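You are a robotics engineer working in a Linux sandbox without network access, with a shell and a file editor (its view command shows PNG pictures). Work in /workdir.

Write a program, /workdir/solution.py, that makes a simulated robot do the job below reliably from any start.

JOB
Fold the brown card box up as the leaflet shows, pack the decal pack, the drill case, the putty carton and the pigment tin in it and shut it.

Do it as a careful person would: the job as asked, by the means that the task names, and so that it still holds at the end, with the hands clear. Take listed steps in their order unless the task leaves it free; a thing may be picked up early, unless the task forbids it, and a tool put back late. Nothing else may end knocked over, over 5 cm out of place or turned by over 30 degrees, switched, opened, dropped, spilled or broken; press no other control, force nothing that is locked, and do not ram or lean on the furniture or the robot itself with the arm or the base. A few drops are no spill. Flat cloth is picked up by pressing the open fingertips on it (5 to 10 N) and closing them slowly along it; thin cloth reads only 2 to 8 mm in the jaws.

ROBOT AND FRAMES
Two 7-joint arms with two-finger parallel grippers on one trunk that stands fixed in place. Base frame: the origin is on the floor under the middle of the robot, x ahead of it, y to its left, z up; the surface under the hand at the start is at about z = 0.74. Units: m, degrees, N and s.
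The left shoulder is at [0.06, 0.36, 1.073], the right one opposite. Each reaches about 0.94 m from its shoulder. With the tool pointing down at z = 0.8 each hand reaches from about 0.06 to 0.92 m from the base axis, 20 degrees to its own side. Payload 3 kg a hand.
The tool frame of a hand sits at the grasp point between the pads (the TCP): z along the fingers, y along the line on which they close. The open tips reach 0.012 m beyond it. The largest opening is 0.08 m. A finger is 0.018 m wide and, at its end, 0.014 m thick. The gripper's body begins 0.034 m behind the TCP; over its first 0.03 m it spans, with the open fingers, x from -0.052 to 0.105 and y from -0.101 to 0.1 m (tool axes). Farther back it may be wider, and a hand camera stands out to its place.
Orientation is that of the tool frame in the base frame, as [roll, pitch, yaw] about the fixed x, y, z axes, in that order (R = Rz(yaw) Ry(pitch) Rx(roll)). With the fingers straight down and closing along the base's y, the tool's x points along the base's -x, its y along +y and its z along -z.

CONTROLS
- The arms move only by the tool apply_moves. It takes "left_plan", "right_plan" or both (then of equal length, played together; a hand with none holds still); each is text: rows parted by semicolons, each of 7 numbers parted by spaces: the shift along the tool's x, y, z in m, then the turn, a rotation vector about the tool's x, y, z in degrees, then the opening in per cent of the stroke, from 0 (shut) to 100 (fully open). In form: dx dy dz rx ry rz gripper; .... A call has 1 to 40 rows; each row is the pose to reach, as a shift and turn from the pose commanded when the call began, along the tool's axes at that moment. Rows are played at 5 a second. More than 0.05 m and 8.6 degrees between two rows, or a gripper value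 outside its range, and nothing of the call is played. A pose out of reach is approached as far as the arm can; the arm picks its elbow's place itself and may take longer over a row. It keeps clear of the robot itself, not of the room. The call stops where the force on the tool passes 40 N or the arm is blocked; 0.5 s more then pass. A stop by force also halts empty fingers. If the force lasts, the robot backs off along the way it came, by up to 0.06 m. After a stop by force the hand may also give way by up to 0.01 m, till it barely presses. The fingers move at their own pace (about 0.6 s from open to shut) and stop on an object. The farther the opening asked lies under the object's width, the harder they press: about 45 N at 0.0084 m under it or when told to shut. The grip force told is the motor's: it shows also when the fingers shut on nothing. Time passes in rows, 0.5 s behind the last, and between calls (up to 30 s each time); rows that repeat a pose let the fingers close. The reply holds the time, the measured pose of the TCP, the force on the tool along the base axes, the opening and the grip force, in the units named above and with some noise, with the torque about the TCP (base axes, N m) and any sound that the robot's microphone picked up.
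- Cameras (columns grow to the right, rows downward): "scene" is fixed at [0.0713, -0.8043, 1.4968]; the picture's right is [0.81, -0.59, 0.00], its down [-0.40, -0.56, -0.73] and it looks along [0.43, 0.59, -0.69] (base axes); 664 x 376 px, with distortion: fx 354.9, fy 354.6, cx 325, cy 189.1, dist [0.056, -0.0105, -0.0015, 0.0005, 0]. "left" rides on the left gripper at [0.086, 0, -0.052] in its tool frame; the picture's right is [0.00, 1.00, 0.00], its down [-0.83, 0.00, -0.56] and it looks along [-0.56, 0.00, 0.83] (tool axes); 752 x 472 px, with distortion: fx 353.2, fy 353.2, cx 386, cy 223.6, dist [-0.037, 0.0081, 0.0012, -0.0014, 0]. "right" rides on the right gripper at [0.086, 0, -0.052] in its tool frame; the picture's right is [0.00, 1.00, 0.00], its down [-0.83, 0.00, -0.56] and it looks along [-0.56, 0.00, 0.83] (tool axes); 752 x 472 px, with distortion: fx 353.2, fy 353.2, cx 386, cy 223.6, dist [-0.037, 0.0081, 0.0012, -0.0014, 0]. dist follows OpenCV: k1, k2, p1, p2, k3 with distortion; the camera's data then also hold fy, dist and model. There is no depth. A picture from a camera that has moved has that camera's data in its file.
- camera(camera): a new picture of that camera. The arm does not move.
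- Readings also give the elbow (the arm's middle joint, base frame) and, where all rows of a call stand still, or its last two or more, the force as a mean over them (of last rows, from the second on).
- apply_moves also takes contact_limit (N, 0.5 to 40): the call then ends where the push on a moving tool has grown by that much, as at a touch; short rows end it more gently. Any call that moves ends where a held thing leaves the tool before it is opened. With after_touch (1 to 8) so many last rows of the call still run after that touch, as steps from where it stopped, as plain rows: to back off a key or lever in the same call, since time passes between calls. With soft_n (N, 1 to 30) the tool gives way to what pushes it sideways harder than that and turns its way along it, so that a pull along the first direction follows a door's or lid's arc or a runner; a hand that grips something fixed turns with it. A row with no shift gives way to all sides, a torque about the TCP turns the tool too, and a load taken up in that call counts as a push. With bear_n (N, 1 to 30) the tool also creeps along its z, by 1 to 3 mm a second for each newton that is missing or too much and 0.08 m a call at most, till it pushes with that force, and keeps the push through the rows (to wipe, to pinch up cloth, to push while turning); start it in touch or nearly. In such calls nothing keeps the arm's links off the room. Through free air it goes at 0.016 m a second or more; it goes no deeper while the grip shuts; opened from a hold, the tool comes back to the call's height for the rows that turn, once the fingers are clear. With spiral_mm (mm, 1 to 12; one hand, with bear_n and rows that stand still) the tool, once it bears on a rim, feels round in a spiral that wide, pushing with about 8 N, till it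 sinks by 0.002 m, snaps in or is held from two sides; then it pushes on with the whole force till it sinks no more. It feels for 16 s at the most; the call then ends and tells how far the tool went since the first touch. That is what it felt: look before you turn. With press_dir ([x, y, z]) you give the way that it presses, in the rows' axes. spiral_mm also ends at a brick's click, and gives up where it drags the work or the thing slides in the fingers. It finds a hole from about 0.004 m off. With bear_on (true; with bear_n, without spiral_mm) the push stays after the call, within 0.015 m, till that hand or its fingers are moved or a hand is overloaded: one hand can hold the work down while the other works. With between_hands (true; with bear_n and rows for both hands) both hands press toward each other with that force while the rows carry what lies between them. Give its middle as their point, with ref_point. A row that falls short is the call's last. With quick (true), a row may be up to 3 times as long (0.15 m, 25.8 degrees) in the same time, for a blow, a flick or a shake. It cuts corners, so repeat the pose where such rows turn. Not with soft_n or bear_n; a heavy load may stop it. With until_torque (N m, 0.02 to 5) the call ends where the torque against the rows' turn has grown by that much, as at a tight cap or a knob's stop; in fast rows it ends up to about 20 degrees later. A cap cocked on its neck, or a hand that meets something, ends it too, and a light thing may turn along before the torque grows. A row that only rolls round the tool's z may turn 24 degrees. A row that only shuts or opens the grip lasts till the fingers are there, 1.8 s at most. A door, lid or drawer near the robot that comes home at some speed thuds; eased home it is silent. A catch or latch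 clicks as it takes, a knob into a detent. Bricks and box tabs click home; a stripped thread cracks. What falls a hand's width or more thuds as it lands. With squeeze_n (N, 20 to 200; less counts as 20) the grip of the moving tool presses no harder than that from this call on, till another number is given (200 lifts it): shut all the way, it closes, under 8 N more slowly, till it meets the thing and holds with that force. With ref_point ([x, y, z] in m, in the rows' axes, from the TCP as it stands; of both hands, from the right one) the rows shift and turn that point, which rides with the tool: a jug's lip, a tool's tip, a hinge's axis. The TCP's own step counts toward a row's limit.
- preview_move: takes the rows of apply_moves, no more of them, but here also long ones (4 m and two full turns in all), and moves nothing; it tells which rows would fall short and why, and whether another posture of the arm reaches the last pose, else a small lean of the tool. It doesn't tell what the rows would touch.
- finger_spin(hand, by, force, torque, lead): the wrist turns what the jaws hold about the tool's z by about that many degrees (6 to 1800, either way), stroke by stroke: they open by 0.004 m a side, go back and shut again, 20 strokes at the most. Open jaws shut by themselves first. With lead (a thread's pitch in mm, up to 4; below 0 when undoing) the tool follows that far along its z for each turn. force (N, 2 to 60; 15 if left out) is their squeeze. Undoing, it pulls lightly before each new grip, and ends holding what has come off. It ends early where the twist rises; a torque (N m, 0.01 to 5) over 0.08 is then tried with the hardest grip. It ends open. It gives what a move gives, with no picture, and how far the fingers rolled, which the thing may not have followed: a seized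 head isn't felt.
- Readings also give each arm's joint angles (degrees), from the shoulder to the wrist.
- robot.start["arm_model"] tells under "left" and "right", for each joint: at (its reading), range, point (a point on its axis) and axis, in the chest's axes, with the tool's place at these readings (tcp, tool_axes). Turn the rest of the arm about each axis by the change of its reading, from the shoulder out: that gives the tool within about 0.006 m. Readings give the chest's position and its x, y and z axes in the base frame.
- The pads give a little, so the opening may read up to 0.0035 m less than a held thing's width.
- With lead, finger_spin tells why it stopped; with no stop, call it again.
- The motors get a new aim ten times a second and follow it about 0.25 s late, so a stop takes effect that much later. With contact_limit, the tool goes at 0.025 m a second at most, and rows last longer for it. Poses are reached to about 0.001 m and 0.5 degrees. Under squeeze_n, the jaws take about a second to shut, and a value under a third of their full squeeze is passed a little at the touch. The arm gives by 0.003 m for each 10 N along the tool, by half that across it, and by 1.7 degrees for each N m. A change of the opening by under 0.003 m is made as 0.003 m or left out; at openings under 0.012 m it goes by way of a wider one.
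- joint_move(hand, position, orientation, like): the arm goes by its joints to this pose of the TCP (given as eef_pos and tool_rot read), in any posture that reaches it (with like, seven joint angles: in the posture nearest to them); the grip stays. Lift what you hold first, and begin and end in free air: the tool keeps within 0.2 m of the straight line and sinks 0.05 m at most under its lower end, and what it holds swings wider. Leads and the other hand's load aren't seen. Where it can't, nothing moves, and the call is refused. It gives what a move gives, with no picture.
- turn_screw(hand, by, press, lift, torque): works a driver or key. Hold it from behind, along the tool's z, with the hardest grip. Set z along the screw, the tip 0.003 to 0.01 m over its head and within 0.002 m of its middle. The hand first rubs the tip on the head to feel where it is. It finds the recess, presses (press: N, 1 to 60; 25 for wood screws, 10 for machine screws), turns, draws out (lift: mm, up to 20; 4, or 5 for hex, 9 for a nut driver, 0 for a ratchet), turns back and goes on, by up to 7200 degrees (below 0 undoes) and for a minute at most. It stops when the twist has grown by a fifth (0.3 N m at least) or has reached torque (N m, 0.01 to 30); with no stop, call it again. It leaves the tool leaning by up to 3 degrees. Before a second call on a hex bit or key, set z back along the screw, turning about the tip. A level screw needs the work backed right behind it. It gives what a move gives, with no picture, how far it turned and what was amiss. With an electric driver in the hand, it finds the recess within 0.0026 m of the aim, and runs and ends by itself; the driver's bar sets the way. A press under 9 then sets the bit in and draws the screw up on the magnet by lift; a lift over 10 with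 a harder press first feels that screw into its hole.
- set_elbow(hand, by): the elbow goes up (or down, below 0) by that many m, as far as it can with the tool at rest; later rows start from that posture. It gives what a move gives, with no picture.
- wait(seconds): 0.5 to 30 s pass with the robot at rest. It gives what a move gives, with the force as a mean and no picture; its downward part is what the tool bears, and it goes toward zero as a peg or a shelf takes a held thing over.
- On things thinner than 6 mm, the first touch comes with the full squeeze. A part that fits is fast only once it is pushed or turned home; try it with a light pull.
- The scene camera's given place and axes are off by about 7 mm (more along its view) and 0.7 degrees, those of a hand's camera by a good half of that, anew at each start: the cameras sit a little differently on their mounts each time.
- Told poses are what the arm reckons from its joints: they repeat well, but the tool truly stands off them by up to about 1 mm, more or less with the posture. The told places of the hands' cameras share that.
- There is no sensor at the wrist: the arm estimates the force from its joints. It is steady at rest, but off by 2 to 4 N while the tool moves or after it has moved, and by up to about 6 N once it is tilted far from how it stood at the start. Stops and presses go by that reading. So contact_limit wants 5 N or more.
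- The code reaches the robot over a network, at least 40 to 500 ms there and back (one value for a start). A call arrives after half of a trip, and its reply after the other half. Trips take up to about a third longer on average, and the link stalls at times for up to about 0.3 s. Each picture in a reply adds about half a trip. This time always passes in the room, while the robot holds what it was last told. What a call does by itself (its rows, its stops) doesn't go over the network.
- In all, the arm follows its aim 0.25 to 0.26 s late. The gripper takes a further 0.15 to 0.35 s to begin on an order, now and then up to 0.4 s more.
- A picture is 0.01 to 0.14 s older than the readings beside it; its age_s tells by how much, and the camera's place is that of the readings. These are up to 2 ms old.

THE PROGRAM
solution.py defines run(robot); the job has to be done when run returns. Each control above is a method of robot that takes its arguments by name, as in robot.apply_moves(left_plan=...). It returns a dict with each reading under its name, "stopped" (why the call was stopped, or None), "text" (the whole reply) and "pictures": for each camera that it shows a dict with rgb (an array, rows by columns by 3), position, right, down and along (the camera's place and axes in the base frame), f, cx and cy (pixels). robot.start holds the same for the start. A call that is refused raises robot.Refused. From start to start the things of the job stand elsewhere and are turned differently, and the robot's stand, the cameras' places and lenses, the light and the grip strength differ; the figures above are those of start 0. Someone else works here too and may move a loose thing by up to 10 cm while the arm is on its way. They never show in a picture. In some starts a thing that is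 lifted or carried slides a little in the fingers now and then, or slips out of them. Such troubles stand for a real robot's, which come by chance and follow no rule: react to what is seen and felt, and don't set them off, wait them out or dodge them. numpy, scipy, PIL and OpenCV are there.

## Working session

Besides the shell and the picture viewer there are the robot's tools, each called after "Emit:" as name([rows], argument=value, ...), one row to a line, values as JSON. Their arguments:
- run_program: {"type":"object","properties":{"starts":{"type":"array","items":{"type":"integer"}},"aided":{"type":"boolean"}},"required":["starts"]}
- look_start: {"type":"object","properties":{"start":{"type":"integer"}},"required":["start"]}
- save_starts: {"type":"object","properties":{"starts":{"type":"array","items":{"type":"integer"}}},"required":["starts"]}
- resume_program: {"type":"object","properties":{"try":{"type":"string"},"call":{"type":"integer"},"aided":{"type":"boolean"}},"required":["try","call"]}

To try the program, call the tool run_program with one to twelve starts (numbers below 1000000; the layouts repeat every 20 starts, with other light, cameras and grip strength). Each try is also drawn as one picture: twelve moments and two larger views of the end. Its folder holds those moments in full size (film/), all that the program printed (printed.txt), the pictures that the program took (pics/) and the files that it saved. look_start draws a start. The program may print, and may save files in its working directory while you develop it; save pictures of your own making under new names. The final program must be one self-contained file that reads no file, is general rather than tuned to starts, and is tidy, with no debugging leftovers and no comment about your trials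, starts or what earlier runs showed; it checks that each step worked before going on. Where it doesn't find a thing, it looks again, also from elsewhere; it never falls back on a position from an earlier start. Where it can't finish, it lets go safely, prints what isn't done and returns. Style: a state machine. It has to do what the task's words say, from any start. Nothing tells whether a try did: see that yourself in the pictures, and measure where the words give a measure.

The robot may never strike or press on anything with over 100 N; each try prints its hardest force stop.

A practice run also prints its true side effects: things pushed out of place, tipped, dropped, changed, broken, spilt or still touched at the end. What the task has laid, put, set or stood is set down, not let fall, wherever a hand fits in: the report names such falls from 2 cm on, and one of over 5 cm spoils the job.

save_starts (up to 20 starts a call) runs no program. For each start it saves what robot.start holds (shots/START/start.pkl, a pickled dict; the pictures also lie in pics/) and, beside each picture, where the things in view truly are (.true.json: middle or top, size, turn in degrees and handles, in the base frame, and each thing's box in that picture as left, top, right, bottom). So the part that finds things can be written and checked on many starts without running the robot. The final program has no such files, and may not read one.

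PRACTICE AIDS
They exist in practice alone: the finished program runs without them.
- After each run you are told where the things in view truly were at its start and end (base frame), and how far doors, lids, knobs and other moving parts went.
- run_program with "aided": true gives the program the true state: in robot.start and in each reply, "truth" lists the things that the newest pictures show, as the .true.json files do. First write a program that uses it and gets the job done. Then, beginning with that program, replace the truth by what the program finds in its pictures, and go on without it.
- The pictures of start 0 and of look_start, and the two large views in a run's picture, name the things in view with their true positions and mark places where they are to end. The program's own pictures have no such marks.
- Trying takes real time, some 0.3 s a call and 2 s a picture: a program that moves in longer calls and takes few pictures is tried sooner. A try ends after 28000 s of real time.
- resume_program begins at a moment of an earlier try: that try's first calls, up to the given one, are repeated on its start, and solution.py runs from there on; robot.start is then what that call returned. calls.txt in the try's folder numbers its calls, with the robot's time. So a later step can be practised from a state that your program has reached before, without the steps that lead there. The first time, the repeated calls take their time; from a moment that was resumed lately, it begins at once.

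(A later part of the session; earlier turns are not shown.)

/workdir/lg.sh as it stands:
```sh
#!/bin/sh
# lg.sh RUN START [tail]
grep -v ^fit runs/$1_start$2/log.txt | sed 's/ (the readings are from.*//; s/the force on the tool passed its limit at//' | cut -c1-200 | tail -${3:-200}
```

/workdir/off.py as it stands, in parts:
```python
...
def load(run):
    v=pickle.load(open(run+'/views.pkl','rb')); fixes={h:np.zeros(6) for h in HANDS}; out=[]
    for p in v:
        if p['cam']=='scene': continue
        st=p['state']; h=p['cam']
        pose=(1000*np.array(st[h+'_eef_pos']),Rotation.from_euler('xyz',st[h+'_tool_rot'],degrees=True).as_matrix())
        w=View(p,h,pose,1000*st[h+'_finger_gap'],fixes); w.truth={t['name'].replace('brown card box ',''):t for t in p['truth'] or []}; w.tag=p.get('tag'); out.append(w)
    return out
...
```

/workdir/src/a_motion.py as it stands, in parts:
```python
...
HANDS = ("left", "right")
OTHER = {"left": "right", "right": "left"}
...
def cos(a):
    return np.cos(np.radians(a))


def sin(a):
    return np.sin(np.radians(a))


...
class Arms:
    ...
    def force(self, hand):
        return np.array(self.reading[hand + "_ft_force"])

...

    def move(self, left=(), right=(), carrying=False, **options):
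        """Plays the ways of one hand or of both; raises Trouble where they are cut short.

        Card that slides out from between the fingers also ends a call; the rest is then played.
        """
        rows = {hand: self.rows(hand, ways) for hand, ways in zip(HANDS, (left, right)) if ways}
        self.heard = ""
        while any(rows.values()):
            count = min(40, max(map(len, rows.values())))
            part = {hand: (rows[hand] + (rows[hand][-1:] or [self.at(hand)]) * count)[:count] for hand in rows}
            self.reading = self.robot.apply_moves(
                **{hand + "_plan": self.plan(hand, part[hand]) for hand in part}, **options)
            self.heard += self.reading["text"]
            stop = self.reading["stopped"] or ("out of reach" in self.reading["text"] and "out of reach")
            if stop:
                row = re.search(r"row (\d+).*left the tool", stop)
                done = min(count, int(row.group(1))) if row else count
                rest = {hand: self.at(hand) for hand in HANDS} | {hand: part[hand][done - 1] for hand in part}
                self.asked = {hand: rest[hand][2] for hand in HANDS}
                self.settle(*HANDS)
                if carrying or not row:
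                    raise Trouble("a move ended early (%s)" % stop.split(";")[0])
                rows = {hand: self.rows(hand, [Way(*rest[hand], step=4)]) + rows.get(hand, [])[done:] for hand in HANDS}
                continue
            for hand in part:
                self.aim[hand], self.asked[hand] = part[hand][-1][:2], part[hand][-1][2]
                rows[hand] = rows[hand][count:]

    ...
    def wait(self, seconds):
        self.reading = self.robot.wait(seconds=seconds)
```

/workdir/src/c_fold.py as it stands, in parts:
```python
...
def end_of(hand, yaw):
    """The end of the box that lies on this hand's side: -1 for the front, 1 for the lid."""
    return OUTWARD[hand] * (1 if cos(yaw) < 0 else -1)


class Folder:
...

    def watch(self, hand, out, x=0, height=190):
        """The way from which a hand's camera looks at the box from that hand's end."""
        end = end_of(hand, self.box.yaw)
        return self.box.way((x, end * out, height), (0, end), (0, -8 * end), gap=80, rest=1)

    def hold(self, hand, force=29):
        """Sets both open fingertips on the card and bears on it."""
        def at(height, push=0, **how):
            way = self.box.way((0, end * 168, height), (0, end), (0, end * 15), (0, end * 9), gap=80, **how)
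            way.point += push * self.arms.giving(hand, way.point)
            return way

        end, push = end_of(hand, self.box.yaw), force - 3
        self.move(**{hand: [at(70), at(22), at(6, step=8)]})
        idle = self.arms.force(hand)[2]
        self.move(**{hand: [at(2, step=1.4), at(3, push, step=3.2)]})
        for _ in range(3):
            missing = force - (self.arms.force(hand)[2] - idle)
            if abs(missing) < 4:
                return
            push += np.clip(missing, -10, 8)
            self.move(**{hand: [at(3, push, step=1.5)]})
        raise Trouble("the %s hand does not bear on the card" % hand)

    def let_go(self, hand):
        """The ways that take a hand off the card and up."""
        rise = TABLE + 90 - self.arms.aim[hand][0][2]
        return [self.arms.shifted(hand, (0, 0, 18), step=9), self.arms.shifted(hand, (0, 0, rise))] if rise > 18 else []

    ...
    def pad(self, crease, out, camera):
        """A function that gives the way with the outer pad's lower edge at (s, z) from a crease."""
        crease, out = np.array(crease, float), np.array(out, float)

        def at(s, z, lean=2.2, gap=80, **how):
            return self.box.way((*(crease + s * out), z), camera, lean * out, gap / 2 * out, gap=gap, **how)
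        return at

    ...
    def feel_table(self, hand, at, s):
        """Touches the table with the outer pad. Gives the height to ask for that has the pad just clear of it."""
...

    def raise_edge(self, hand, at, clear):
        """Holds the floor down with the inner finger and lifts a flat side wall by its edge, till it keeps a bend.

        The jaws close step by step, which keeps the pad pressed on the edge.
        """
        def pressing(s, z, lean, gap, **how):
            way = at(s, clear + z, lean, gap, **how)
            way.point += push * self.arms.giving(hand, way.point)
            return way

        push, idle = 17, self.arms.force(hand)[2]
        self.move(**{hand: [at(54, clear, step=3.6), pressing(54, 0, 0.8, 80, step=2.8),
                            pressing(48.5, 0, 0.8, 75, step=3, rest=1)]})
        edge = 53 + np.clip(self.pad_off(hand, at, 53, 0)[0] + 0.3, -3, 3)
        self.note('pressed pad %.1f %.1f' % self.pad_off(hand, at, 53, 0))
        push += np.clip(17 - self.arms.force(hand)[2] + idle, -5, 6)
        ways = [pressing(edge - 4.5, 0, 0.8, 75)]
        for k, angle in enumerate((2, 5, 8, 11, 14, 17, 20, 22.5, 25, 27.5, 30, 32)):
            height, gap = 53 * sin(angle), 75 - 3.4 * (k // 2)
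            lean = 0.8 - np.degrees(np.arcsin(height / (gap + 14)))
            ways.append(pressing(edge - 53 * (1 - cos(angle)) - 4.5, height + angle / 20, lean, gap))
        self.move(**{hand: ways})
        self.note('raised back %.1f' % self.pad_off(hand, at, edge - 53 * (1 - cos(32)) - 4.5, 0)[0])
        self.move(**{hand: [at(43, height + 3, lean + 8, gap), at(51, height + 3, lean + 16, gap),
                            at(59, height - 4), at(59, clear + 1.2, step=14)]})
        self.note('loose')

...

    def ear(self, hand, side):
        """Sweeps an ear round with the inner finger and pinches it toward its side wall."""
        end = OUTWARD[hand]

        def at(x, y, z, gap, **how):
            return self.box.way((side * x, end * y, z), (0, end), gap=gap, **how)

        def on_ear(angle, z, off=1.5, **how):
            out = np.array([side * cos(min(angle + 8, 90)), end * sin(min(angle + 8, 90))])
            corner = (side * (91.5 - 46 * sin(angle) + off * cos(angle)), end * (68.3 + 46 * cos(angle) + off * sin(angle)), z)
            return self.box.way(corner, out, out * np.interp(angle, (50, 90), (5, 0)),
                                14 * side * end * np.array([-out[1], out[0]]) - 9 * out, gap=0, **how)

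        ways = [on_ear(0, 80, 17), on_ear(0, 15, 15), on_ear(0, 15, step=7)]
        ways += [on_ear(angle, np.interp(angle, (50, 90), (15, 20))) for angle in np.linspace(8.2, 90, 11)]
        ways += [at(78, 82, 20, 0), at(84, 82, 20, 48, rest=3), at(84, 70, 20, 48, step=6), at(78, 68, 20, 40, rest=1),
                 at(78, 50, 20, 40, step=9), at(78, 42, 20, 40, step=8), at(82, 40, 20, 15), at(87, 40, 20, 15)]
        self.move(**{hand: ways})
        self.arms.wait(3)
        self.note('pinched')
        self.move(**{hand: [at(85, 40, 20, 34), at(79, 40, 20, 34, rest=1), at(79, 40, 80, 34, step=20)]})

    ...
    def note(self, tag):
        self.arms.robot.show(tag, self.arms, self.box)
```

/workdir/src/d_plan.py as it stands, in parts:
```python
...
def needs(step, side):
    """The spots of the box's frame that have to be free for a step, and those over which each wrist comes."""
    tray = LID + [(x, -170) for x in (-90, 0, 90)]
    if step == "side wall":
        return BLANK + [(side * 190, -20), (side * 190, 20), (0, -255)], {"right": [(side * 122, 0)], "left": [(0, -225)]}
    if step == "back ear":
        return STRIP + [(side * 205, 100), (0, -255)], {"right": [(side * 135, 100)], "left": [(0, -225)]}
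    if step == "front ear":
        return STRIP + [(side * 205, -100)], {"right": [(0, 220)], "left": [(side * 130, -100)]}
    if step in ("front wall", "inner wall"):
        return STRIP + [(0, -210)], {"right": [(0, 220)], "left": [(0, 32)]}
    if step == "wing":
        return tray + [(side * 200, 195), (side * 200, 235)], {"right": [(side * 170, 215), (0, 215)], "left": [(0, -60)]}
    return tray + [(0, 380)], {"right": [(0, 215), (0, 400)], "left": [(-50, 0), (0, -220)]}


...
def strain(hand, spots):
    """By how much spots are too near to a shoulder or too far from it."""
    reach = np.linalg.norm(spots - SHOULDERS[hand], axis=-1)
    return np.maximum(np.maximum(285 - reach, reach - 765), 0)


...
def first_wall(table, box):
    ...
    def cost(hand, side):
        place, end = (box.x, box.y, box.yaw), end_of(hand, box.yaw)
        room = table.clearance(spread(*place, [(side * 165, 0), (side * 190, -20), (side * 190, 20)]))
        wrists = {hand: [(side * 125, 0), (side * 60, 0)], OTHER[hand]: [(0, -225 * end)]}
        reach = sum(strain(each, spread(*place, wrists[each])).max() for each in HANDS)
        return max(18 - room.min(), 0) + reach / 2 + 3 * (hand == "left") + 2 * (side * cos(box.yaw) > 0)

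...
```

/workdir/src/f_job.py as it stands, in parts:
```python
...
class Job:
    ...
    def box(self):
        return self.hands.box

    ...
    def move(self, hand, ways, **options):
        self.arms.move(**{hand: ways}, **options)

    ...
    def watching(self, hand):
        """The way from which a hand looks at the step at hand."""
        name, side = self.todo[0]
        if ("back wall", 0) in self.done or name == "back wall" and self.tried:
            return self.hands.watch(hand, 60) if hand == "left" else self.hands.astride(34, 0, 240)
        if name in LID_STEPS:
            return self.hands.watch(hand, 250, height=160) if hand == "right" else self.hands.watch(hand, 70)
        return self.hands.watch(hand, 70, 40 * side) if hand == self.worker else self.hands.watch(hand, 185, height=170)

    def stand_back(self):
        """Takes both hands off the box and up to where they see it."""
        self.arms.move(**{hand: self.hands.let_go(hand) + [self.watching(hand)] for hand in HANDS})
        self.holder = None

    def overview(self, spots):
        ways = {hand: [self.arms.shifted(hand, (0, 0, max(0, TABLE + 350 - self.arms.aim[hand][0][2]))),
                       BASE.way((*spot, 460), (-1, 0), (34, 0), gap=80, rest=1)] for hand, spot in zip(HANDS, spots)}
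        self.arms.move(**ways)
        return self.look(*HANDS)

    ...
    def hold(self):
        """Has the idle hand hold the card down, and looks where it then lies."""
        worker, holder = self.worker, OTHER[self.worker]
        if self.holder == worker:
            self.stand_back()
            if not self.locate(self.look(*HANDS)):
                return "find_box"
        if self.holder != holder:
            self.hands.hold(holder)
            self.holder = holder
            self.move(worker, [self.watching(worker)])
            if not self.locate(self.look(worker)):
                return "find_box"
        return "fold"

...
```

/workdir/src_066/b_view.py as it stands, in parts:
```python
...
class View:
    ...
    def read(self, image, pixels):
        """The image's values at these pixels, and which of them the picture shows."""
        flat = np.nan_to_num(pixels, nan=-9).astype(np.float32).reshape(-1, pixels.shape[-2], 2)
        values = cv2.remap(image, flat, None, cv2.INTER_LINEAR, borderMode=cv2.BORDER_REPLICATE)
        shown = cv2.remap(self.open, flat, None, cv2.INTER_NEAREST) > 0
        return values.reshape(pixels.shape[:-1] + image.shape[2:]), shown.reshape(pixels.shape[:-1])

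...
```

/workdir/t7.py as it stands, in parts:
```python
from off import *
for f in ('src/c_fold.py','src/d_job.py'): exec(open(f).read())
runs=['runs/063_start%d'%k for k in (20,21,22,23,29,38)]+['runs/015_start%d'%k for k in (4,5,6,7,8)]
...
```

Emit:
run_program(starts=[20,21,23,33,38], aided=true)

```text
start 20: the program ran to its end; ended at 57 s after 35 calls; force stops 0; side effects: none; picture: runs/068_start20/film.png
truly, at the start (base frame, m): brown card box middle [0.416, -0.226, 0.741], turned 166.0 degrees; decal pack middle [0.406, 0.125, 0.756], turned -54.0 degrees; brown card box inside top [0.415, -0.227, 0.743], turned 166.0 degrees; drill case middle [0.383, 0.053, 0.756], turned -45.0 degrees; putty carton middle [0.464, 0.162, 0.757], turned -47.0 degrees; pigment tin middle [0.299, 0.068, 0.757], turned -50.0 degrees; brown card box left side middle [0.53, -0.255, 0.741], turned to -0.0 degrees (shut 90.0, open 0.0); folded blue t-shirt middle [0.687, 0.341, 0.771], turned -89.0 degrees; brown card box left front ear middle [0.554, -0.16, 0.741], turned to -0.0 degrees (shut 90.0, open 0.0); brown card box left back ear middle [0.506, -0.349, 0.741], turned to 0.0 degrees (shut 90.0, open 0.0); brown card box front wall middle [0.44, -0.13, 0.741], turned to -0.0 degrees (shut 90.0, open 0.0); brown card box back wall middle [0.392, -0.321, 0.741], turned to -0.0 degrees (shut 90.0, open 0.0); box leaflet middle [0.741, -0.312, 0.873], turned -81.0 degrees; brown card box wall top middle [0.447, -0.101, 0.741], turned to -0.0 degrees (shut 90.0, open 0.0); folded blue t-shirt middle [0.697, 0.345, 0.75], turned -91.0 degrees; brown card box inner wall middle [0.454, -0.073, 0.741], turned to -0.0 degrees (shut 90.0, open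 0.0)
truly, at the end (base frame, m): brown card box middle [0.417, -0.224, 0.742], turned 167.0 degrees; decal pack middle [0.406, 0.125, 0.756], turned -54.0 degrees; brown card box inside top [0.417, -0.226, 0.743], turned 167.0 degrees; drill case middle [0.383, 0.053, 0.756], turned -45.0 degrees; putty carton middle [0.464, 0.162, 0.757], turned -47.0 degrees; pigment tin middle [0.299, 0.068, 0.757], turned -50.0 degrees; brown card box inner wall middle [0.453, -0.071, 0.742], turned to 0.1 degrees (shut 90.0, open 0.0); brown card box wall top middle [0.446, -0.099, 0.742], turned to -0.1 degrees (shut 90.0, open 0.0); brown card box front wall middle [0.44, -0.128, 0.742], turned to 0.0 degrees (shut 90.0, open 0.0); brown card box right front ear middle [0.342, -0.107, 0.767], turned to -13.2 degrees (shut 90.0, open 0.0); brown card box back wall middle [0.395, -0.32, 0.741], turned to 0.0 degrees (shut 90.0, open 0.0); brown card box left back ear middle [0.51, -0.346, 0.742], turned to 0.1 degrees (shut 90.0, open 0.0); brown card box left front ear middle [0.554, -0.156, 0.742], turned to 0.4 degrees (shut 90.0, open 0.0); brown card box left side middle [0.532, -0.251, 0.742], turned to 0.0 degrees (shut 90.0, open 0.0); brown card box right back ear middle [0.297, -0.295, 0.767], turned to -13.3 degrees (shut 90.0, open 0.0); brown card box right side middle [0.326, -0.203, 0.768], turned to 85.9 degrees (shut 90.0, open 0.0)
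truly, parts that move: brown card box left side turns from 90 (shut) to 0 (open) degrees: -0 at the start, -0 to -0 on the way, 0 at the end; brown card box left front ear turns from 90 (shut) to 0 (open) degrees: -0 at the start, -0 to 0.4 on the way, 0.4 at the end; brown card box left back ear turns from 90 (shut) to 0 (open) degrees: 0 at the start, 0 to 0.1 on the way, 0.1 at the end; brown card box front wall turns from 90 (shut) to 0 (open) degrees: -0 at the start, -0 to -0 on the way, 0 at the end; brown card box back wall turns from 90 (shut) to 0 (open) degrees: -0 at the start, -0 to 0.1 on the way, 0 at the end; brown card box wall top turns from 90 (shut) to 0 (open) degrees: -0 at the start, -0.3 to -0 on the way, -0.1 at the end; brown card box inner wall turns from 90 (shut) to 0 (open) degrees: -0 at the start, -0 to 0.3 on the way, 0.1 at the end; brown card box right back ear turns from 90 (shut) to 0 (open) degrees: 0 at the start, -36 to 0 on the way, -13.3 at the end
place: a move ended early (out of reach)
find_box: a move ended early (out of reach)
find_box: a move ended early (out of reach)
find_box: a move ended early (out of reach)
find_box: a move ended early (out of reach)
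find_box: a move ended early (out of reach)
find_box: a move ended early (out of reach)
find_box: a move ended early (out of reach)
find_box: a move ended early (out of reach)
find_box: a move ended early (out of reach)
find_box: a move ended early (out of reach)
find_box: a move ended early (out of reach)
find_box: a move ended early (out of reach)
find_box: a move ended early (out of reach)
Not done: side wall, back ear, front ear, front wall, inner wall, wing, flap, back wall, decal pack, drill case, pigment tin, putty carton, lid

start 21: the program ran to its end; ended at 225 s after 95 calls; force stops 3, the hardest at 47 N; side effects: none; picture: runs/068_start21/film.png
truly, at the start (base frame, m): brown card box middle [0.464, -0.259, 0.741], turned -153.0 degrees; decal pack middle [0.507, 0.065, 0.756], turned -101.0 degrees; brown card box inside top [0.465, -0.261, 0.743], turned -153.0 degrees; drill case middle [0.439, 0.033, 0.756], turned -92.0 degrees; putty carton middle [0.574, 0.047, 0.757], turned -94.0 degrees; pigment tin middle [0.392, 0.105, 0.757], turned -97.0 degrees; brown card box left back ear middle [0.613, -0.294, 0.741], turned to 0.0 degrees (shut 90.0, open 0.0); brown card box back wall middle [0.508, -0.347, 0.741], turned to -0.0 degrees (shut 90.0, open 0.0); brown card box left lid wing middle [0.646, -0.385, 0.741], turned to 0.0 degrees (shut 90.0, open 0.0); box leaflet middle [0.791, -0.256, 0.873], turned -83.0 degrees; brown card box lid middle [0.549, -0.43, 0.741], turned to 0.0 degrees (shut 90.0, open 0.0); brown card box left side middle [0.57, -0.206, 0.741], turned to -0.0 degrees (shut 90.0, open 0.0); brown card box lid flap middle [0.589, -0.509, 0.741], turned to 0.0 degrees (shut 90.0, open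 0.0); brown card box right back ear middle [0.402, -0.399, 0.741], turned to 0.0 degrees (shut 90.0, open 0.0); brown card box right lid wing middle [0.455, -0.481, 0.741], turned to 0.0 degrees (shut 90.0, open 0.0); supplies board middle [0.482, 0.058, 0.744], turned -97.0 degrees
truly, at the end (base frame, m): brown card box middle [0.49, -0.282, 0.742], turned -169.0 degrees; decal pack middle [0.507, 0.065, 0.756], turned -101.0 degrees; brown card box inside top [0.49, -0.284, 0.743], turned -169.0 degrees; drill case middle [0.439, 0.033, 0.756], turned -92.0 degrees; putty carton middle [0.574, 0.047, 0.757], turned -94.0 degrees; pigment tin middle [0.392, 0.105, 0.757], turned -97.0 degrees; brown card box inner wall middle [0.458, -0.127, 0.742], turned to 0.1 degrees (shut 90.0, open 0.0); brown card box wall top middle [0.464, -0.156, 0.742], turned to -0.1 degrees (shut 90.0, open 0.0); brown card box front wall middle [0.47, -0.186, 0.742], turned to 0.0 degrees (shut 90.0, open 0.0); brown card box left front ear middle [0.566, -0.167, 0.768], turned to -7.0 degrees (shut 90.0, open 0.0); brown card box right front ear middle [0.36, -0.208, 0.758], turned to -1.0 degrees (shut 90.0, open 0.0); supplies board middle [0.482, 0.058, 0.744], turned -97.0 degrees; brown card box right back ear middle [0.399, -0.4, 0.758], turned to -1.5 degrees (shut 90.0, open 0.0); brown card box left back ear middle [0.567, -0.334, 0.771], turned to 93.6 degrees (shut 90.0, open 0.0); brown card box back wall middle [0.509, -0.378, 0.742], turned to 0.0 degrees (shut 90.0, open 0.0); brown card box left side middle [0.582, -0.263, 0.768], turned to 84.1 degrees (shut 90.0, open 0.0)
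truly, parts that move: brown card box left back ear turns from 90 (shut) to 0 (open) degrees: 0 at the start, -23.5 to 163.6 on the way, 93.6 at the end; brown card box back wall turns from 90 (shut) to 0 (open) degrees: -0 at the start, -0.5 to 0.2 on the way, 0 at the end; brown card box left lid wing turns from 90 (shut) to 0 (open) degrees: 0 at the start, 0 to 0.2 on the way, 0.2 at the end; brown card box lid turns from 90 (shut) to 0 (open) degrees: 0 at the start, 0 to 0.2 on the way, -0 at the end; brown card box left side turns from 90 (shut) to 0 (open) degrees: -0 at the start, -0 to 146.7 on the way, 84.1 at the end; brown card box lid flap turns from 90 (shut) to 0 (open) degrees: 0 at the start, 0 to 0 on the way, 0 at the end; brown card box right back ear turns from 90 (shut) to 0 (open) degrees: 0 at the start, -4.4 to 0.1 on the way, -1.5 at the end; brown card box right lid wing turns from 90 (shut) to 0 (open) degrees: 0 at the start, 0 to 0.2 on the way, 0.2 at the end
fold: a move ended early (stopped in row 17 (right hand): the force on the tool passed its limit at 47 N (the readings are from after the stop))
fold: a move ended early (stopped in row 13 (right hand): the force on the tool passed its limit at 40 N (the readings are from after the stop))
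fold: a move ended early (stopped in row 13 (right hand): the force on the tool passed its limit at 40 N (the readings are from after the stop))
Not done: back ear, front ear, front wall, inner wall, wing, flap, back wall, decal pack, drill case, pigment tin, putty carton, lid

start 23: the program ran to its end; ended at 260 s after 127 calls; force stops 6, the hardest at 40 N; side effects: none; picture: runs/068_start23/film.png
truly, at the start (base frame, m): brown card box middle [0.437, -0.297, 0.741], turned -8.0 degrees; decal pack middle [0.392, 0.14, 0.756], turned 168.0 degrees; brown card box inside top [0.437, -0.295, 0.743], turned -8.0 degrees; drill case middle [0.362, 0.209, 0.756], turned 177.0 degrees; putty carton middle [0.373, 0.074, 0.757], turned 175.0 degrees; pigment tin middle [0.434, 0.254, 0.757], turned 172.0 degrees; supplies board middle [0.386, 0.165, 0.744], turned 172.0 degrees; box leaflet middle [0.8, -0.192, 0.873], turned -82.0 degrees; brown card box right back ear middle [0.568, -0.218, 0.741], turned to 0.0 degrees (shut 90.0, open 0.0); brown card box right side middle [0.553, -0.314, 0.741], turned to -0.0 degrees (shut 90.0, open 0.0); folded blue t-shirt middle [0.687, 0.341, 0.771], turned -89.0 degrees; brown card box right front ear middle [0.539, -0.411, 0.741], turned to -0.0 degrees (shut 90.0, open 0.0); brown card box right lid wing middle [0.571, -0.121, 0.741], turned to 0.0 degrees (shut 90.0, open 0.0); brown card box lid flap middle [0.478, -0.02, 0.741], turned to 0.0 degrees (shut 90.0, open 0.0); brown card box back wall middle [0.451, -0.2, 0.741], turned to -0.0 degrees (shut 90.0, open 0.0); folded blue t-shirt middle [0.697, 0.345, 0.75], turned -91.0 degrees
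truly, at the end (base frame, m): brown card box middle [0.439, -0.236, 0.742], turned 175.0 degrees; decal pack middle [0.392, 0.14, 0.756], turned 168.0 degrees; brown card box inside top [0.439, -0.238, 0.743], turned 175.0 degrees; drill case middle [0.362, 0.209, 0.756], turned 177.0 degrees; putty carton middle [0.373, 0.074, 0.757], turned 175.0 degrees; pigment tin middle [0.434, 0.254, 0.757], turned 172.0 degrees; brown card box inner wall middle [0.452, -0.079, 0.741], turned to 0.0 degrees (shut 90.0, open 0.0); brown card box wall top middle [0.45, -0.108, 0.742], turned to -0.0 degrees (shut 90.0, open 0.0); brown card box front wall middle [0.447, -0.138, 0.742], turned to 0.0 degrees (shut 90.0, open 0.0); brown card box right front ear middle [0.349, -0.131, 0.767], turned to -8.9 degrees (shut 90.0, open 0.0); brown card box back wall middle [0.431, -0.334, 0.742], turned to 0.0 degrees (shut 90.0, open 0.0); brown card box left back ear middle [0.549, -0.343, 0.742], turned to 0.3 degrees (shut 90.0, open 0.0); brown card box left side middle [0.557, -0.246, 0.742], turned to 0.5 degrees (shut 90.0, open 0.0); brown card box right back ear middle [0.333, -0.324, 0.767], turned to -9.0 degrees (shut 90.0, open 0.0); brown card box left front ear middle [0.565, -0.149, 0.742], turned to 0.2 degrees (shut 90.0, open 0.0); brown card box right side middle [0.345, -0.228, 0.768], turned to 84.4 degrees (shut 90.0, open 0.0)
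truly, parts that move: brown card box right back ear turns from 90 (shut) to 0 (open) degrees: 0 at the start, -26.7 to 0 on the way, -9 at the end; brown card box right side turns from 90 (shut) to 0 (open) degrees: -0 at the start, -0 to 147.8 on the way, 84.4 at the end; brown card box right front ear turns from 90 (shut) to 0 (open) degrees: -0 at the start, -26.4 to -0 on the way, -8.9 at the end; brown card box right lid wing turns from 90 (shut) to 0 (open) degrees: 0 at the start, 0 to 0.4 on the way, 0.4 at the end; brown card box lid flap turns from 90 (shut) to 0 (open) degrees: 0 at the start, 0 to 0.1 on the way, 0.1 at the end; brown card box back wall turns from 90 (shut) to 0 (open) degrees: -0 at the start, -0.2 to -0 on the way, 0 at the end; brown card box lid turns from 90 (shut) to 0 (open) degrees: 0 at the start, 0 to 0.1 on the way, 0.1 at the end; brown card box front wall turns from 90 (shut) to 0 (open) degrees: -0 at the start, -0 to -0 on the way, 0 at the end
fold: a move ended early (stopped in row 10 (left hand): the force on the tool passed its limit at 40 N (the readings are from after the stop))
fold: a move ended early (stopped in row 6 (left hand): the force on the tool passed its limit at 40 N (the readings are from after the stop))
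fold: a move ended early (stopped in row 6 (left hand): the force on the tool passed its limit at 40 N (the readings are from after the stop))
fold: a move ended early (stopped in row 6 (left hand): the force on the tool passed its limit at 40 N (the readings are from after the stop))
fold: a move ended early (stopped in row 12 (right hand): the force on the tool passed its limit at 40 N (the readings are from after the stop))
fold: a move ended early (stopped in row 5 (left hand): the force on the tool passed its limit at 40 N (the readings are from after the stop))
Not done: side wall, back ear, front ear, front wall, inner wall, wing, flap, back wall, decal pack, drill case, pigment tin, putty carton, lid

start 33: the program ran to its end; ended at 246 s after 107 calls; force stops 3, the hardest at 40 N; side effects: none; picture: runs/068_start33/film.png
truly, at the start (base frame, m): brown card box middle [0.528, -0.108, 0.741], turned -176.0 degrees; decal pack middle [0.511, 0.215, 0.756], turned -90.0 degrees; brown card box inside top [0.528, -0.11, 0.743], turned -176.0 degrees; drill case middle [0.451, 0.171, 0.756], turned -81.0 degrees; putty carton middle [0.58, 0.21, 0.757], turned -83.0 degrees; pigment tin middle [0.391, 0.232, 0.757], turned -86.0 degrees; box leaflet middle [0.838, -0.03, 0.873], turned -86.0 degrees; brown card box left back ear middle [0.653, -0.196, 0.741], turned to 0.0 degrees (shut 90.0, open 0.0); brown card box left side middle [0.646, -0.099, 0.741], turned to -0.0 degrees (shut 90.0, open 0.0); brown card box left lid wing middle [0.65, -0.293, 0.741], turned to 0.0 degrees (shut 90.0, open 0.0); brown card box left front ear middle [0.638, -0.001, 0.741], turned to -0.0 degrees (shut 90.0, open 0.0); brown card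 box back wall middle [0.536, -0.206, 0.741], turned to -0.0 degrees (shut 90.0, open 0.0); brown card box lid middle [0.543, -0.299, 0.741], turned to 0.0 degrees (shut 90.0, open 0.0); brown card box front wall middle [0.52, -0.01, 0.741], turned to -0.0 degrees (shut 90.0, open 0.0); supplies board middle [0.488, 0.204, 0.744], turned -86.0 degrees; brown card box wall top middle [0.518, 0.02, 0.741], turned to -0.0 degrees (shut 90.0, open 0.0)
truly, at the end (base frame, m): brown card box middle [0.501, -0.135, 0.741], turned 176.0 degrees; decal pack middle [0.511, 0.215, 0.756], turned -90.0 degrees; brown card box inside top [0.5, -0.137, 0.743], turned 176.0 degrees; drill case middle [0.451, 0.171, 0.756], turned -81.0 degrees; putty carton middle [0.58, 0.21, 0.757], turned -83.0 degrees; pigment tin middle [0.391, 0.232, 0.757], turned -86.0 degrees; brown card box inner wall middle [0.513, 0.022, 0.741], turned to 0.1 degrees (shut 90.0, open 0.0); brown card box wall top middle [0.51, -0.007, 0.742], turned to -0.1 degrees (shut 90.0, open 0.0); brown card box front wall middle [0.508, -0.037, 0.742], turned to 0.0 degrees (shut 90.0, open 0.0); brown card box right front ear middle [0.408, -0.031, 0.768], turned to -15.4 degrees (shut 90.0, open 0.0); brown card box back wall middle [0.493, -0.233, 0.741], turned to 0.0 degrees (shut 90.0, open 0.0); brown card box left back ear middle [0.611, -0.242, 0.742], turned to 0.1 degrees (shut 90.0, open 0.0); brown card box left side middle [0.618, -0.144, 0.742], turned to 0.6 degrees (shut 90.0, open 0.0); brown card box right back ear middle [0.393, -0.224, 0.768], turned to -15.5 degrees (shut 90.0, open 0.0); brown card box left front ear middle [0.626, -0.047, 0.742], turned to 0.1 degrees (shut 90.0,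 open 0.0); brown card box right side middle [0.408, -0.128, 0.768], turned to 86.7 degrees (shut 90.0, open 0.0)
truly, parts that move: brown card box left back ear turns from 90 (shut) to 0 (open) degrees: 0 at the start, 0 to 0.1 on the way, 0.1 at the end; brown card box left side turns from 90 (shut) to 0 (open) degrees: -0 at the start, -0 to 1.3 on the way, 0.6 at the end; brown card box left lid wing turns from 90 (shut) to 0 (open) degrees: 0 at the start, 0 to 0.1 on the way, 0.1 at the end; brown card box left front ear turns from 90 (shut) to 0 (open) degrees: -0 at the start, -0 to 0.1 on the way, 0.1 at the end; brown card box back wall turns from 90 (shut) to 0 (open) degrees: -0 at the start, -0 to 0.1 on the way, 0 at the end; brown card box lid turns from 90 (shut) to 0 (open) degrees: 0 at the start, 0 to 0 on the way, 0 at the end; brown card box front wall turns from 90 (shut) to 0 (open) degrees: -0 at the start, -0 to -0 on the way, 0 at the end; brown card box wall top turns from 90 (shut) to 0 (open) degrees: -0 at the start, -0.3 to -0 on the way, -0.1 at the end
fold: a move ended early (stopped in row 6 (left hand): the force on the tool passed its limit at 40 N (the readings are from after the stop))
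fold: a move ended early (stopped in row 8 (left hand): the force on the tool passed its limit at 40 N (the readings are from after the stop))
fold: a move ended early (stopped in row 7 (left hand): the force on the tool passed its limit at 40 N (the readings are from after the stop))
Not done: side wall, back ear, front ear, front wall, inner wall, wing, flap, back wall, decal pack, drill case, pigment tin, putty carton, lid

start 38: the program ran to its end; ended at 25 s after 17 calls; force stops 0; side effects: none; picture: runs/068_start38/film.png
truly, at the start (base frame, m): brown card box middle [0.689, -0.217, 0.741], turned 145.0 degrees; decal pack middle [0.635, 0.142, 0.756], turned 171.0 degrees; brown card box inside top [0.688, -0.218, 0.743], turned 145.0 degrees; drill case middle [0.6, 0.209, 0.756], turned -180.0 degrees; putty carton middle [0.619, 0.075, 0.757], turned 178.0 degrees; pigment tin middle [0.67, 0.259, 0.757], turned 175.0 degrees; supplies board middle [0.627, 0.167, 0.744], turned 175.0 degrees; brown card box right back ear middle [0.537, -0.229, 0.741], turned to 0.0 degrees (shut 90.0, open 0.0); brown card box right side middle [0.593, -0.149, 0.741], turned to 0.0 degrees (shut 90.0, open 0.0); brown card box back wall middle [0.633, -0.297, 0.741], turned to -0.0 degrees (shut 90.0, open 0.0); brown card box right lid wing middle [0.49, -0.314, 0.741], turned to 0.0 degrees (shut 90.0, open 0.0); brown card box right front ear middle [0.649, -0.069, 0.741], turned to -0.0 degrees (shut 90.0, open 0.0); brown card box lid middle [0.579, -0.373, 0.741], turned to -0.0 degrees (shut 90.0, open 0.0); brown card box front wall middle [0.746, -0.137, 0.741], turned to -0.0 degrees (shut 90.0, open 0.0); brown card box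 wall top middle [0.763, -0.112, 0.741], turned to -0.0 degrees (shut 90.0, open 0.0); brown card box left back ear middle [0.73, -0.365, 0.741], turned to 0.0 degrees (shut 90.0, open 0.0)
truly, at the end (base frame, m): brown card box middle [0.689, -0.217, 0.741], turned 145.0 degrees; decal pack middle [0.635, 0.142, 0.756], turned 171.0 degrees; brown card box inside top [0.688, -0.218, 0.743], turned 145.0 degrees; drill case middle [0.6, 0.209, 0.756], turned -180.0 degrees; putty carton middle [0.619, 0.075, 0.757], turned 178.0 degrees; pigment tin middle [0.67, 0.259, 0.757], turned 175.0 degrees; brown card box lid middle [0.579, -0.373, 0.741], turned to -0.0 degrees (shut 90.0, open 0.0); brown card box back wall middle [0.633, -0.297, 0.741], turned to -0.0 degrees (shut 90.0, open 0.0); brown card box lid flap middle [0.528, -0.445, 0.741], turned to 0.0 degrees (shut 90.0, open 0.0); brown card box left lid wing middle [0.665, -0.437, 0.741], turned to 0.0 degrees (shut 90.0, open 0.0); brown card box front wall middle [0.746, -0.137, 0.741], turned to -0.0 degrees (shut 90.0, open 0.0); brown card box right lid wing middle [0.49, -0.314, 0.741], turned to 0.0 degrees (shut 90.0, open 0.0); brown card box wall top middle [0.763, -0.112, 0.741], turned to -0.0 degrees (shut 90.0, open 0.0); brown card box right front ear middle [0.649, -0.069, 0.741], turned to -0.0 degrees (shut 90.0, open 0.0); brown card box inner wall middle [0.78, -0.088, 0.741], turned to -0.0 degrees (shut 90.0, open 0.0); brown card box right side middle [0.593, -0.149, 0.741], turned to 0.0 degrees (shut 90.0, open 0.0)
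truly, parts that move: brown card box right back ear turns from 90 (shut) to 0 (open) degrees: 0 at the start, 0 to 0 on the way, 0 at the end; brown card box right side turns from 90 (shut) to 0 (open) degrees: 0 at the start, 0 to 0 on the way, 0 at the end; brown card box back wall turns from 90 (shut) to 0 (open) degrees: -0 at the start, -0 to -0 on the way, -0 at the end; brown card box right lid wing turns from 90 (shut) to 0 (open) degrees: 0 at the start, 0 to 0 on the way, 0 at the end; brown card box right front ear turns from 90 (shut) to 0 (open) degrees: -0 at the start, -0 to -0 on the way, -0 at the end; brown card box lid turns from 90 (shut) to 0 (open) degrees: -0 at the start, -0 to -0 on the way, -0 at the end; brown card box front wall turns from 90 (shut) to 0 (open) degrees: -0 at the start, -0 to -0 on the way, -0 at the end; brown card box wall top turns from 90 (shut) to 0 (open) degrees: -0 at the start, -0 to -0 on the way, -0 at the end
find_box: a move ended early (out of reach)
find_box: a move ended early (out of reach)
find_box: a move ended early (out of reach)
find_box: a move ended early (out of reach)
find_box: a move ended early (out of reach)
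find_box: a move ended early (out of reach)
find_box: a move ended early (out of reach)
find_box: a move ended early (out of reach)
find_box: a move ended early (out of reach)
find_box: a move ended early (out of reach)
find_box: a move ended early (out of reach)
find_box: a move ended early (out of reach)
find_box: a move ended early (out of reach)
find_box: a move ended early (out of reach)
Not done: side wall, back ear, front ear, front wall, inner wall, wing, flap, back wall, decal pack, drill case, pigment tin, putty carton, lid
```

```bash
cd /workdir; ./lg.sh 068 20 | head -19 | cut -c1-170; echo; ./lg.sh 068 33 | head -42 | cut -c1-150; echo;  ./lg.sh 068 38 | sed -n 2p
```

```text
#3 2s blank 0.95 l[-38 -419 459] g80 F[1 -1 1] r[-139 -31 459] g80 F[-2 1 -1] | box [-2.2 -0.3 0.4] 
#6 10s seen l[4 -184 171] g80 F[0 0 0] r[45 71 191] g80 F[0 0 0] | box [1.8 -0.6 0.3] 
#10 16s seen l[-1 -159 6] g80 F[-5 4 27] r[40 70 190] g80 F[1 0 -1]
== fold [('side wall', 1)]
#12 21s lag 0.5 table 0.7 r[114 0 2] g80 F[1 -2 9]
#14 25s pressed pad 1.3 0.7 r[106 0 2] g79 F[12 -5 20]
#15 29s raised back 2.6 r[110 1 17] g56 F[6 -1 12] S+=10 | box [0.1 -1.1 0.6] 
#16 31s loose r[112 0 4] g80 F[0 1 1]
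#18 40s held r[18 -1 30] g80 F[8 -2 16] S+=151 eb+=-36 ef+=-36 | box [-1.6 -1.4 1.2] 
#21 43s fold r[40 70 189] g80 F[0 0 0] S+=86 eb+=-13 ef+=-13
   >> 22 ['left hand out of reach, approached as far as the arm can: row 7 (row 7: the arm would meet the other arm; short by 0.02 m and 5.0 ']
!! a move ended early (out of reach)
#22 47s trouble l[0 -180 150] g80 F[-1 0 -1] r[-40 70 190] g80 F[-1 0 -1] | box [2.4 -1.5 0.1] 
== back_off [('side wall', -1)]
   >> 23 ['left hand out of reach, approached as far as the arm can: row 1 (row 1: the arm would meet the other arm; short by 0.02 m and 5.0 ']
!! a move ended early (out of reach)
#23 47s trouble
== back_off [('side wall', -1)]
   >> 24 ['left hand out of reach, approached as far as the arm can: row 1 (row 1: the arm would meet the other arm; short by 0.02 m and 5.0 ']

#3 3s blank 0.98 l[-50 -273 460] g80 F[1 0 0] r[-19 127 460] g80 F[-1 -1 0] | box [-1.2 3.4 -0.4] 
#6 13s seen l[1 -187 170] g80 F[0 -1 0] r[43 68 190] g80 F[0 0 2] | box [0.7 0.8 -0.2] 
#11 22s seen l[-1 -160 5] g80 F[-3 2 30] r[40 69 189] g80 F[1 0 1]
== fold [('side wall', 1)]
#13 28s lag 0.1 table 0.9 r[112 0 3] g80 F[1 1 11]
#15 32s pressed pad 0.1 0.7 r[106 0 2] g78 F[11 2 20]
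#16 36s raised back -2.4 r[103 0 18] g58 F[-5 0 7] | box [-0. -0.6 0. ] 
#17 38s loose r[110 1 4] g80 F[1 0 1]
#19 48s held r[14 0 25] g80 F[2 0 0] | box [-1.2 -0.5 0.4] 
#22 52s fold r[40 70 190] g80 F[0 0 -1]
== fold [('side wall', 1)]
#24 58s lag 0.7 table 0.7 r[113 -1 2] g80 F[1 -1 11]
#26 62s pressed pad -0.4 0.8 r[105 0 2] g77 F[10 1 20]
#27 66s raised back 4.2 r[109 0 18] g59 F[9 0 13] S+=31
#28 68s loose r[111 -1 3] g80 F[0 0 1] S+=10
#30 78s held l[-1 -161 5] g80 F[-3 -1 30] r[17 -1 30] g80 F[9 1 16] S+=151 eb+=-38 ef+=-38 | box [-2. -0.8 0.7] 
#33 81s fold r[40 69 190] g80 F[1 -1 -1] S+=87 eb+=-16 ef+=-16
#36 91s handle l[18 -339 229] g80 F[1 -1 -1] r[91 1 28] g2 F[0 0 0] S+=90
#37 94s slid r[91 1 28] g2 F[0 -2 0]
#41 99s find_box l[0 -185 169] g80 F[1 -2 -1] r[-40 71 191] g80 F[0 0 -1] S+=87
#46 108s hold l[0 -159 5] g80 F[-5 5 28]
== fold [('side wall', -1)]
#48 114s lag 1.1 table 0.7 r[-114 0 2] g79 F[5 1 8]
#50 118s pressed pad -0.6 1.9 r[-105 0 3] g77 F[-6 -2 16]
#51 121s raised back -4.8 r[-100 1 17] g58 F[8 3 14] | box [1.7 0. -0.3] 
#52 124s loose l[0 -160 5] g80 F[-1 3 31] r[-111 0 4] g80 F[-1 -2 1]
#54 134s held r[-16 0 25] g80 F[1 -1 1]
#57 138s fold r[-41 70 189] g80 F[0 -1 0]
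== fold [('side wall', -1)]
#59 144s lag 0.2 table 0.9 r[-112 0 2] g79 F[4 0 8]
#61 148s pressed pad -0.4 1.9 r[-105 1 3] g78 F[-10 -1 14]
   >> 62 ['stopped in row 6 (left hand):  40 N
!! a move ended early (stopped in row 6 (left hand):  40 N
#62 150s trouble l[-1 -160 6] g80 F[0 -1 1] r[-104 1 7] g68 F[1 0 -1] | box [6.3 -0.9 -1.2] 
== back_off [('side wall', -1)]
#67 159s find_box l[0 -185 169] g80 F[1 0 -2] r[-41 70 191] g80 F[1 -2 -1]
#72 168s hold l[-1 -160 5] g80 F[-4 4 30] r[-39 70 190] g80 F[-1 -2 -1]
== fold [('side wall', -1)]
#74 174s lag 1.2 table 0.8 r[-114 0 2] g80 F[5 1 10]
   >> 76 ['stopped in row 8 (left hand):  40 N
!! a move ended early (stopped in row 8 (left hand):  40 N
#76 178s trouble l[-1 -160 6] g80 F[-1 -3 -1] r[-106 0 3] g74 F[-1 0 3] | box [2.3 0.1 -0.3] 

   >> 4 ['left hand out of reach, approached as far as the arm can: row 15 (row 15: the arm is stretched; short by 0.011 m and 3.0 degrees)']
```

```bash
cd /workdir; ./lg.sh 068 21 | sed -n '4,48p' | cut -c1-135 | grep -v '^!!\|lag\|loose'; python -c "
import pickle
st=pickle.load(open('runs/068_start20/views.pkl','rb'))[-1]['state']; print(st['right_joint angles'],st['right_elbow'],st['right_eef_pos'])"
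```

```text
== fold [('side wall', 1)]
#15 28s pressed pad 0.4 0.7 r[106 -1 2] g78 F[8 0 16]
#16 32s raised back 0.2 r[106 0 17] g57 F[0 0 13] S+=9
   >> 18 ['stopped in row 17 (right hand):  47 N
#18 38s trouble l[-3 -160 6] g80 F[-1 1 0] r[25 0 32] g80 F[4 -1 4] S+=136 eb+=-4 ef+=-4 | box [-6.9 0.5 0.9] 
== back_off [('side wall', 1)]
#23 45s find_box l[0 -185 170] g80 F[-1 0 -1] r[38 71 193] g80 F[2 0 1] S+=71 eb+=-1 ef+=-1 | box [-19. -1.4 3.8] 
#26 54s handle l[-238 -416 229] g80 F[-1 1 -1] r[93 -1 28] g3 F[2 0 1] S+=90 | box [1.2 -3.2 -0. ] 
#27 57s slid r[93 0 28] g3 F[1 0 2]
#31 62s find_box l[0 -185 170] g80 F[-1 -1 -1] r[-39 71 189] g80 F[3 -1 1] S+=71 | box [-1.7 -2.9 0. ] 
#36 69s hold l[0 -160 5] g80 F[-2 2 30] r[-40 69 191] g80 F[1 2 1]
== fold [('side wall', -1)]
#40 76s pressed pad -1.5 1.1 r[-103 0 2] g79 F[-7 1 15]
#41 80s raised back -1.3 l[2 -160 4] g80 F[0 1 30] r[-102 2 18] g60 F[-1 3 13] S-=5 | box [6.3 -0.6 -1.5] 
#44 91s held r[-17 0 31] g80 F[-1 0 15] S-=147 eb-=-24 ef-=-23
#47 94s fold r[-40 71 190] g80 F[3 -1 2] S-=84 eb-=-7 ef-=-7
== fold [('back ear', -1)]
#49 107s pinched r[-88 40 20] g15 F[3 1 0] S-=87 eb-=164
#52 111s fold r[-41 71 190] g80 F[2 0 1] S-=84 eb-=94
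== fold [('back ear', 1)]
   >> 53 ['stopped in row 13 (right hand):  40 N
#53 116s trouble l[0 -160 5] g80 F[-2 0 2] r[117 104 47] g2 F[2 2 1] S+=67 | box [-3.4 0.3 1.1] 
== back_off [('back ear', 1)]
#58 125s find_box l[0 -185 170] g80 F[1 0 1] r[41 69 190] g80 F[1 1 1]
#63 132s hold l[0 -160 5] g80 F[-3 5 28] r[40 70 191] g80 F[2 1 1]
== fold [('back ear', 1)]
   >> 64 ['stopped in row 13 (right hand):  40 N
#64 136s trouble l[-3 -163 5] g80 F[-1 -1 2] r[120 102 33] g6 F[1 1 0] S+=43 | box [-14.1 -5.7 3.9] 
== back_off [('back ear', 1)]
#69 146s find_box l[1 -185 169] g80 F[0 -2 0] r[40 70 190] g80 F[3 1 3] S+=55
#74 153s hold l[0 -160 4] g80 F[-4 7 27] r[40 70 190] g80 F[3 0 1]
== fold [('back ear', 1)]
#76 166s pinched l[0 -162 5] g80 F[-3 0 29] r[87 40 21] g16 F[1 0 1] S+=36 | box [-5.2 -3.1 1.6] 
#79 170s fold r[41 70 190] g80 F[3 0 -1] S+=40
== fold [('back ear', 1)]
#81 184s pinched r[87 40 20] g14 F[2 0 2]
#84 188s fold r[39 70 189] g80 F[3 0 0]
== fold [('back ear', 1)]
[-49.8, -77.7, 74.4, 161.3, 63.9, 81.0, -106.4] [-0.0761, -0.077, 1.1622] [0.3612, -0.2834, 0.9413]
```

```bash
cd /workdir; python - <<'EOF'
p='src/c_fold.py'; s=open(p).read()
a=s.index('    def raise_edge('); b=s.index('    def ear(')
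s=s[:a]+'''    def raise_side(self, hand, side):
        """Gives a flat side wall a first bend. Gives the height to ask for that has the pad just clear of the table.

        The pad lifts the corner of an ear, which takes little force; then it gets below the ear's edge and lifts the wall.
        """
        def corner(angle):
            return self.pad((side * 133.5, end * (68.3 + 59.2 * cos(angle))), (side * cos(58), end * sin(58)),
                            (-side * sin(58), end * cos(58)))

        end = end_of(hand, self.box.yaw)
        clear = self.feel_table(hand, corner(0), 8)
        self.move(**{hand: [corner(0)(-4.5, clear, step=3.2)]
                     + [corner(a)(-4.5, clear + 59 * sin(a) + a / 12) for a in (2, 5, 9, 14, 20, 27, 34)]
                     + [corner(34)(-4.5, clear + 36, rest=3)]})
        self.note('ear up')
        at = self.pad((side * 91.5, end * 91), (side, 0), (0, end))
        self.move(**{hand: [corner(0)(12, 38), at(62, 38), at(62, 7, step=16), at(60, clear + 0.6, step=3.5, rest=1)]})
        self.note('beside')
        self.move(**{hand: [at(48, clear + 0.6, step=4)]
                     + [at(52 * cos(a) - 6 * sin(a) - 4.5, clear + 0.6 + 52 * sin(a), min(2.2 + a / 2, 8))
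                        for a in (2, 5, 9, 14, 20, 26, 32, 38)]})
        self.note('wall up')
        self.move(**{hand: [at(48, 33, 8), at(61, 30, 4)]})
        return clear

    @staticmethod
    def swing(at, angle):
        """The way of a pad that has pushed a side wall up to this angle."""
        lean = np.interp(angle, (10, 23, 60, 125), (2.2, 5, 5, 14))
        if angle <= 90:
            return at(53 * cos(angle) + 1.5 * sin(angle) - np.interp(angle, (25, 60), (5, 3)), min(53 * sin(angle) - 7, 40.5), lean)
        return at(39 * cos(angle) - 1.5 * sin(angle), 1.5 + 39 * sin(angle) + 2.5 * cos(angle), lean)

    # The leaflet's steps 2 to 5: the tray

    def side_wall(self, hand, side, angle):
        """Folds a side wall that stands at this angle far over, so that it springs back to upright."""
        end = end_of(hand, self.box.yaw)
        at = self.pad((side * 91.5, end * 25), (side, 0), (0, end))
        if angle < 25:
            low = self.raise_side(hand, side) + 2
            ways = [at(61, 25), at(61, low, step=12), at(50, low, step=6)] + [self.swing(at, a) for a in (16, 23)]
        else:
            ways = [at(62, 90), at(62, 17, step=20)]
        self.move(**{hand: ways + [self.swing(at, a) for a in (32, 41, 50, 60, 70, 80, 90, 102, 114, 125)]})
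        idle = self.arms.force(hand)
        for s, z in ((-29, 29), (-33, 24), (-36, 19.5), (-38, 15)):
            self.move(**{hand: [at(s, z, 14, step=3)]})
            self.note('over')
            if np.linalg.norm(self.arms.force(hand) - idle) > 20:
                break
        self.arms.wait(4)
        self.note('held')
        self.move(**{hand: [at(-30, 30, 14), at(-12, 42, 12), at(16, 42, 6), at(16, 80)]})

'''+s[b:]
s=s.replace('''            out = np.array([side * cos(min(angle + 8, 90)), end * sin(min(angle + 8, 90))])''',
'''            out = np.array([side * cos(np.clip(angle + 8, 33, 90)), end * sin(np.clip(angle + 8, 33, 90))])''')
s=s.replace("ways = [on_ear(0, 80, 17), on_ear(0, 15, 15), on_ear(0, 15, step=7)]","ways = [on_ear(0, 80, 30), on_ear(0, 15, 28), on_ear(0, 15, step=9)]")
s=s.replace("def hold(self, hand, force=29):","def hold(self, hand, out, force=26):").replace("end * 168","end * out")
open(p,'w').write(s)

p='src/a_motion.py'; s=open(p).read()
s=s.replace("def move(self, left=(), right=(), carrying=False, **options):","def move(self, left=(), right=(), carrying=False, roughly=False, **options):")
s=s.replace('''        Card that slides out from between the fingers also ends a call; the rest is then played.
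''','''        Card that slides out from between the fingers also ends a call; the rest is then played.
        roughly: a hand in free air that comes as near as its arm can is near enough.
''')
s=s.replace('''                if carrying or not row:''','''                if roughly and not self.reading["stopped"]:
                    return
                if carrying or not row:''')
open(p,'w').write(s)

p='src/d_plan.py'; s=open(p).read()
s=s.replace('''[(side * 190, -20), (side * 190, 20), (0, -255)], {"right": [(side * 122, 0)], "left": [(0, -225)]}''',
'''[(side * 192, 10), (side * 192, 105), (side * 160, 185), (0, -240)], {"right": [(side * 122, 25), (side * 122, 91)], "left": [(0, -207)]}''')
s=s.replace('''[(side * 205, 100), (0, -255)], {"right": [(side * 135, 100)], "left": [(0, -225)]}''','''[(side * 205, 100), (side * 205, 160), (0, -240)], {"right": [(side * 145, 115)], "left": [(0, -207)]}''')
s=s.replace('''[(side * 205, -100)], {"right": [(0, 220)], "left": [(side * 130, -100)]}''','''[(side * 205, -100), (side * 205, -160)], {"right": [(0, 225)], "left": [(side * 145, -115)]}''')
s=s.replace('''[(side * 165, 0), (side * 190, -20), (side * 190, 20)]''','''[(side * 192, 10 * end), (side * 192, 105 * end), (side * 160, 185 * end)]''')
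s=s.replace('''[(side * 125, 0), (side * 60, 0)], OTHER[hand]: [(0, -225 * end)]''','''[(side * 122, 91 * end), (side * 122, 25 * end), (side * 65, 25 * end)], OTHER[hand]: [(0, -207 * end)]''')
s=s.replace("285 - reach","310 - reach")
open(p,'w').write(s)

p='src/f_job.py'; s=open(p).read()
s=s.replace("self.hands.hold(holder)",'self.hands.hold(holder, 168 if holder == "right" and self.done else 150)')
s=s.replace('''        self.arms.move(**{hand: self.hands.let_go(hand) + [self.watching(hand)] for hand in HANDS})''',
'''        self.arms.move(**{hand: self.hands.let_go(hand) + [self.watching(hand)] for hand in HANDS}, roughly=True)''')
s=s.replace("self.arms.move(**ways)\n","self.arms.move(**ways, roughly=True)\n")
s=s.replace("self.hands.watch(hand, 185, height=170)","self.hands.watch(hand, 190, height=170, lean=8)")
open(p,'w').write(s)
p='src/c_fold.py'; s=open(p).read()
s=s.replace("def watch(self, hand, out, x=0, height=190):","def watch(self, hand, out, x=0, height=190, lean=-8):").replace("(0, -8 * end), gap=80, rest=1)","(0, lean * end), gap=80, rest=1)")
open(p,'w').write(s)
EOF
cat t7.py | head -30
```

```text
from off import *
for f in ('src/c_fold.py','src/d_job.py'): exec(open(f).read())
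runs=['runs/063_start%d'%k for k in (20,21,22,23,29,38)]+['runs/015_start%d'%k for k in (4,5,6,7,8)]
for run in runs:
    vs=load(run); k=int(run.split('start')[1])
    top=[v for v in vs if v.tag and 'survey' in v.tag] or vs[:2]
    st=[v for v in vs if v.tag and v.tag.startswith('0 ')] or start_views(k,vs[0].fixes)
    box=true_frame([v for v in top if v.hand=='right'][0]); table=Table(top+st,box); t=time.time()
    h,side=first_wall(table,box); steps=[('side wall',-side)]+STEPS[2:]
    o='%d %s %s%d:'%(k,np.int32([box.x,box.y,box.yaw]),h[0],side)
    for i,step in enumerate(steps):
        p=work_place(table,box,steps[i:])
        if p: box=p; o+=' %s%d→%s'%(step[0].replace(' ','')[:6],step[1],np.int32([p.x,p.y,p.yaw]))
        room,w=needs(*step); P=box.x,box.y,box.yaw
        r=table.clearance(spread(*P,room)).min(); q=max(strain(h,spread(*P,w[h])).max() for h in HANDS)
        if r<11 or q>10: o+=' (%s%d room %d strain %d)'%(*step,r,q)
    print(o.replace('  ',' ').replace('[ ','['),round(time.time()-t,1))
```

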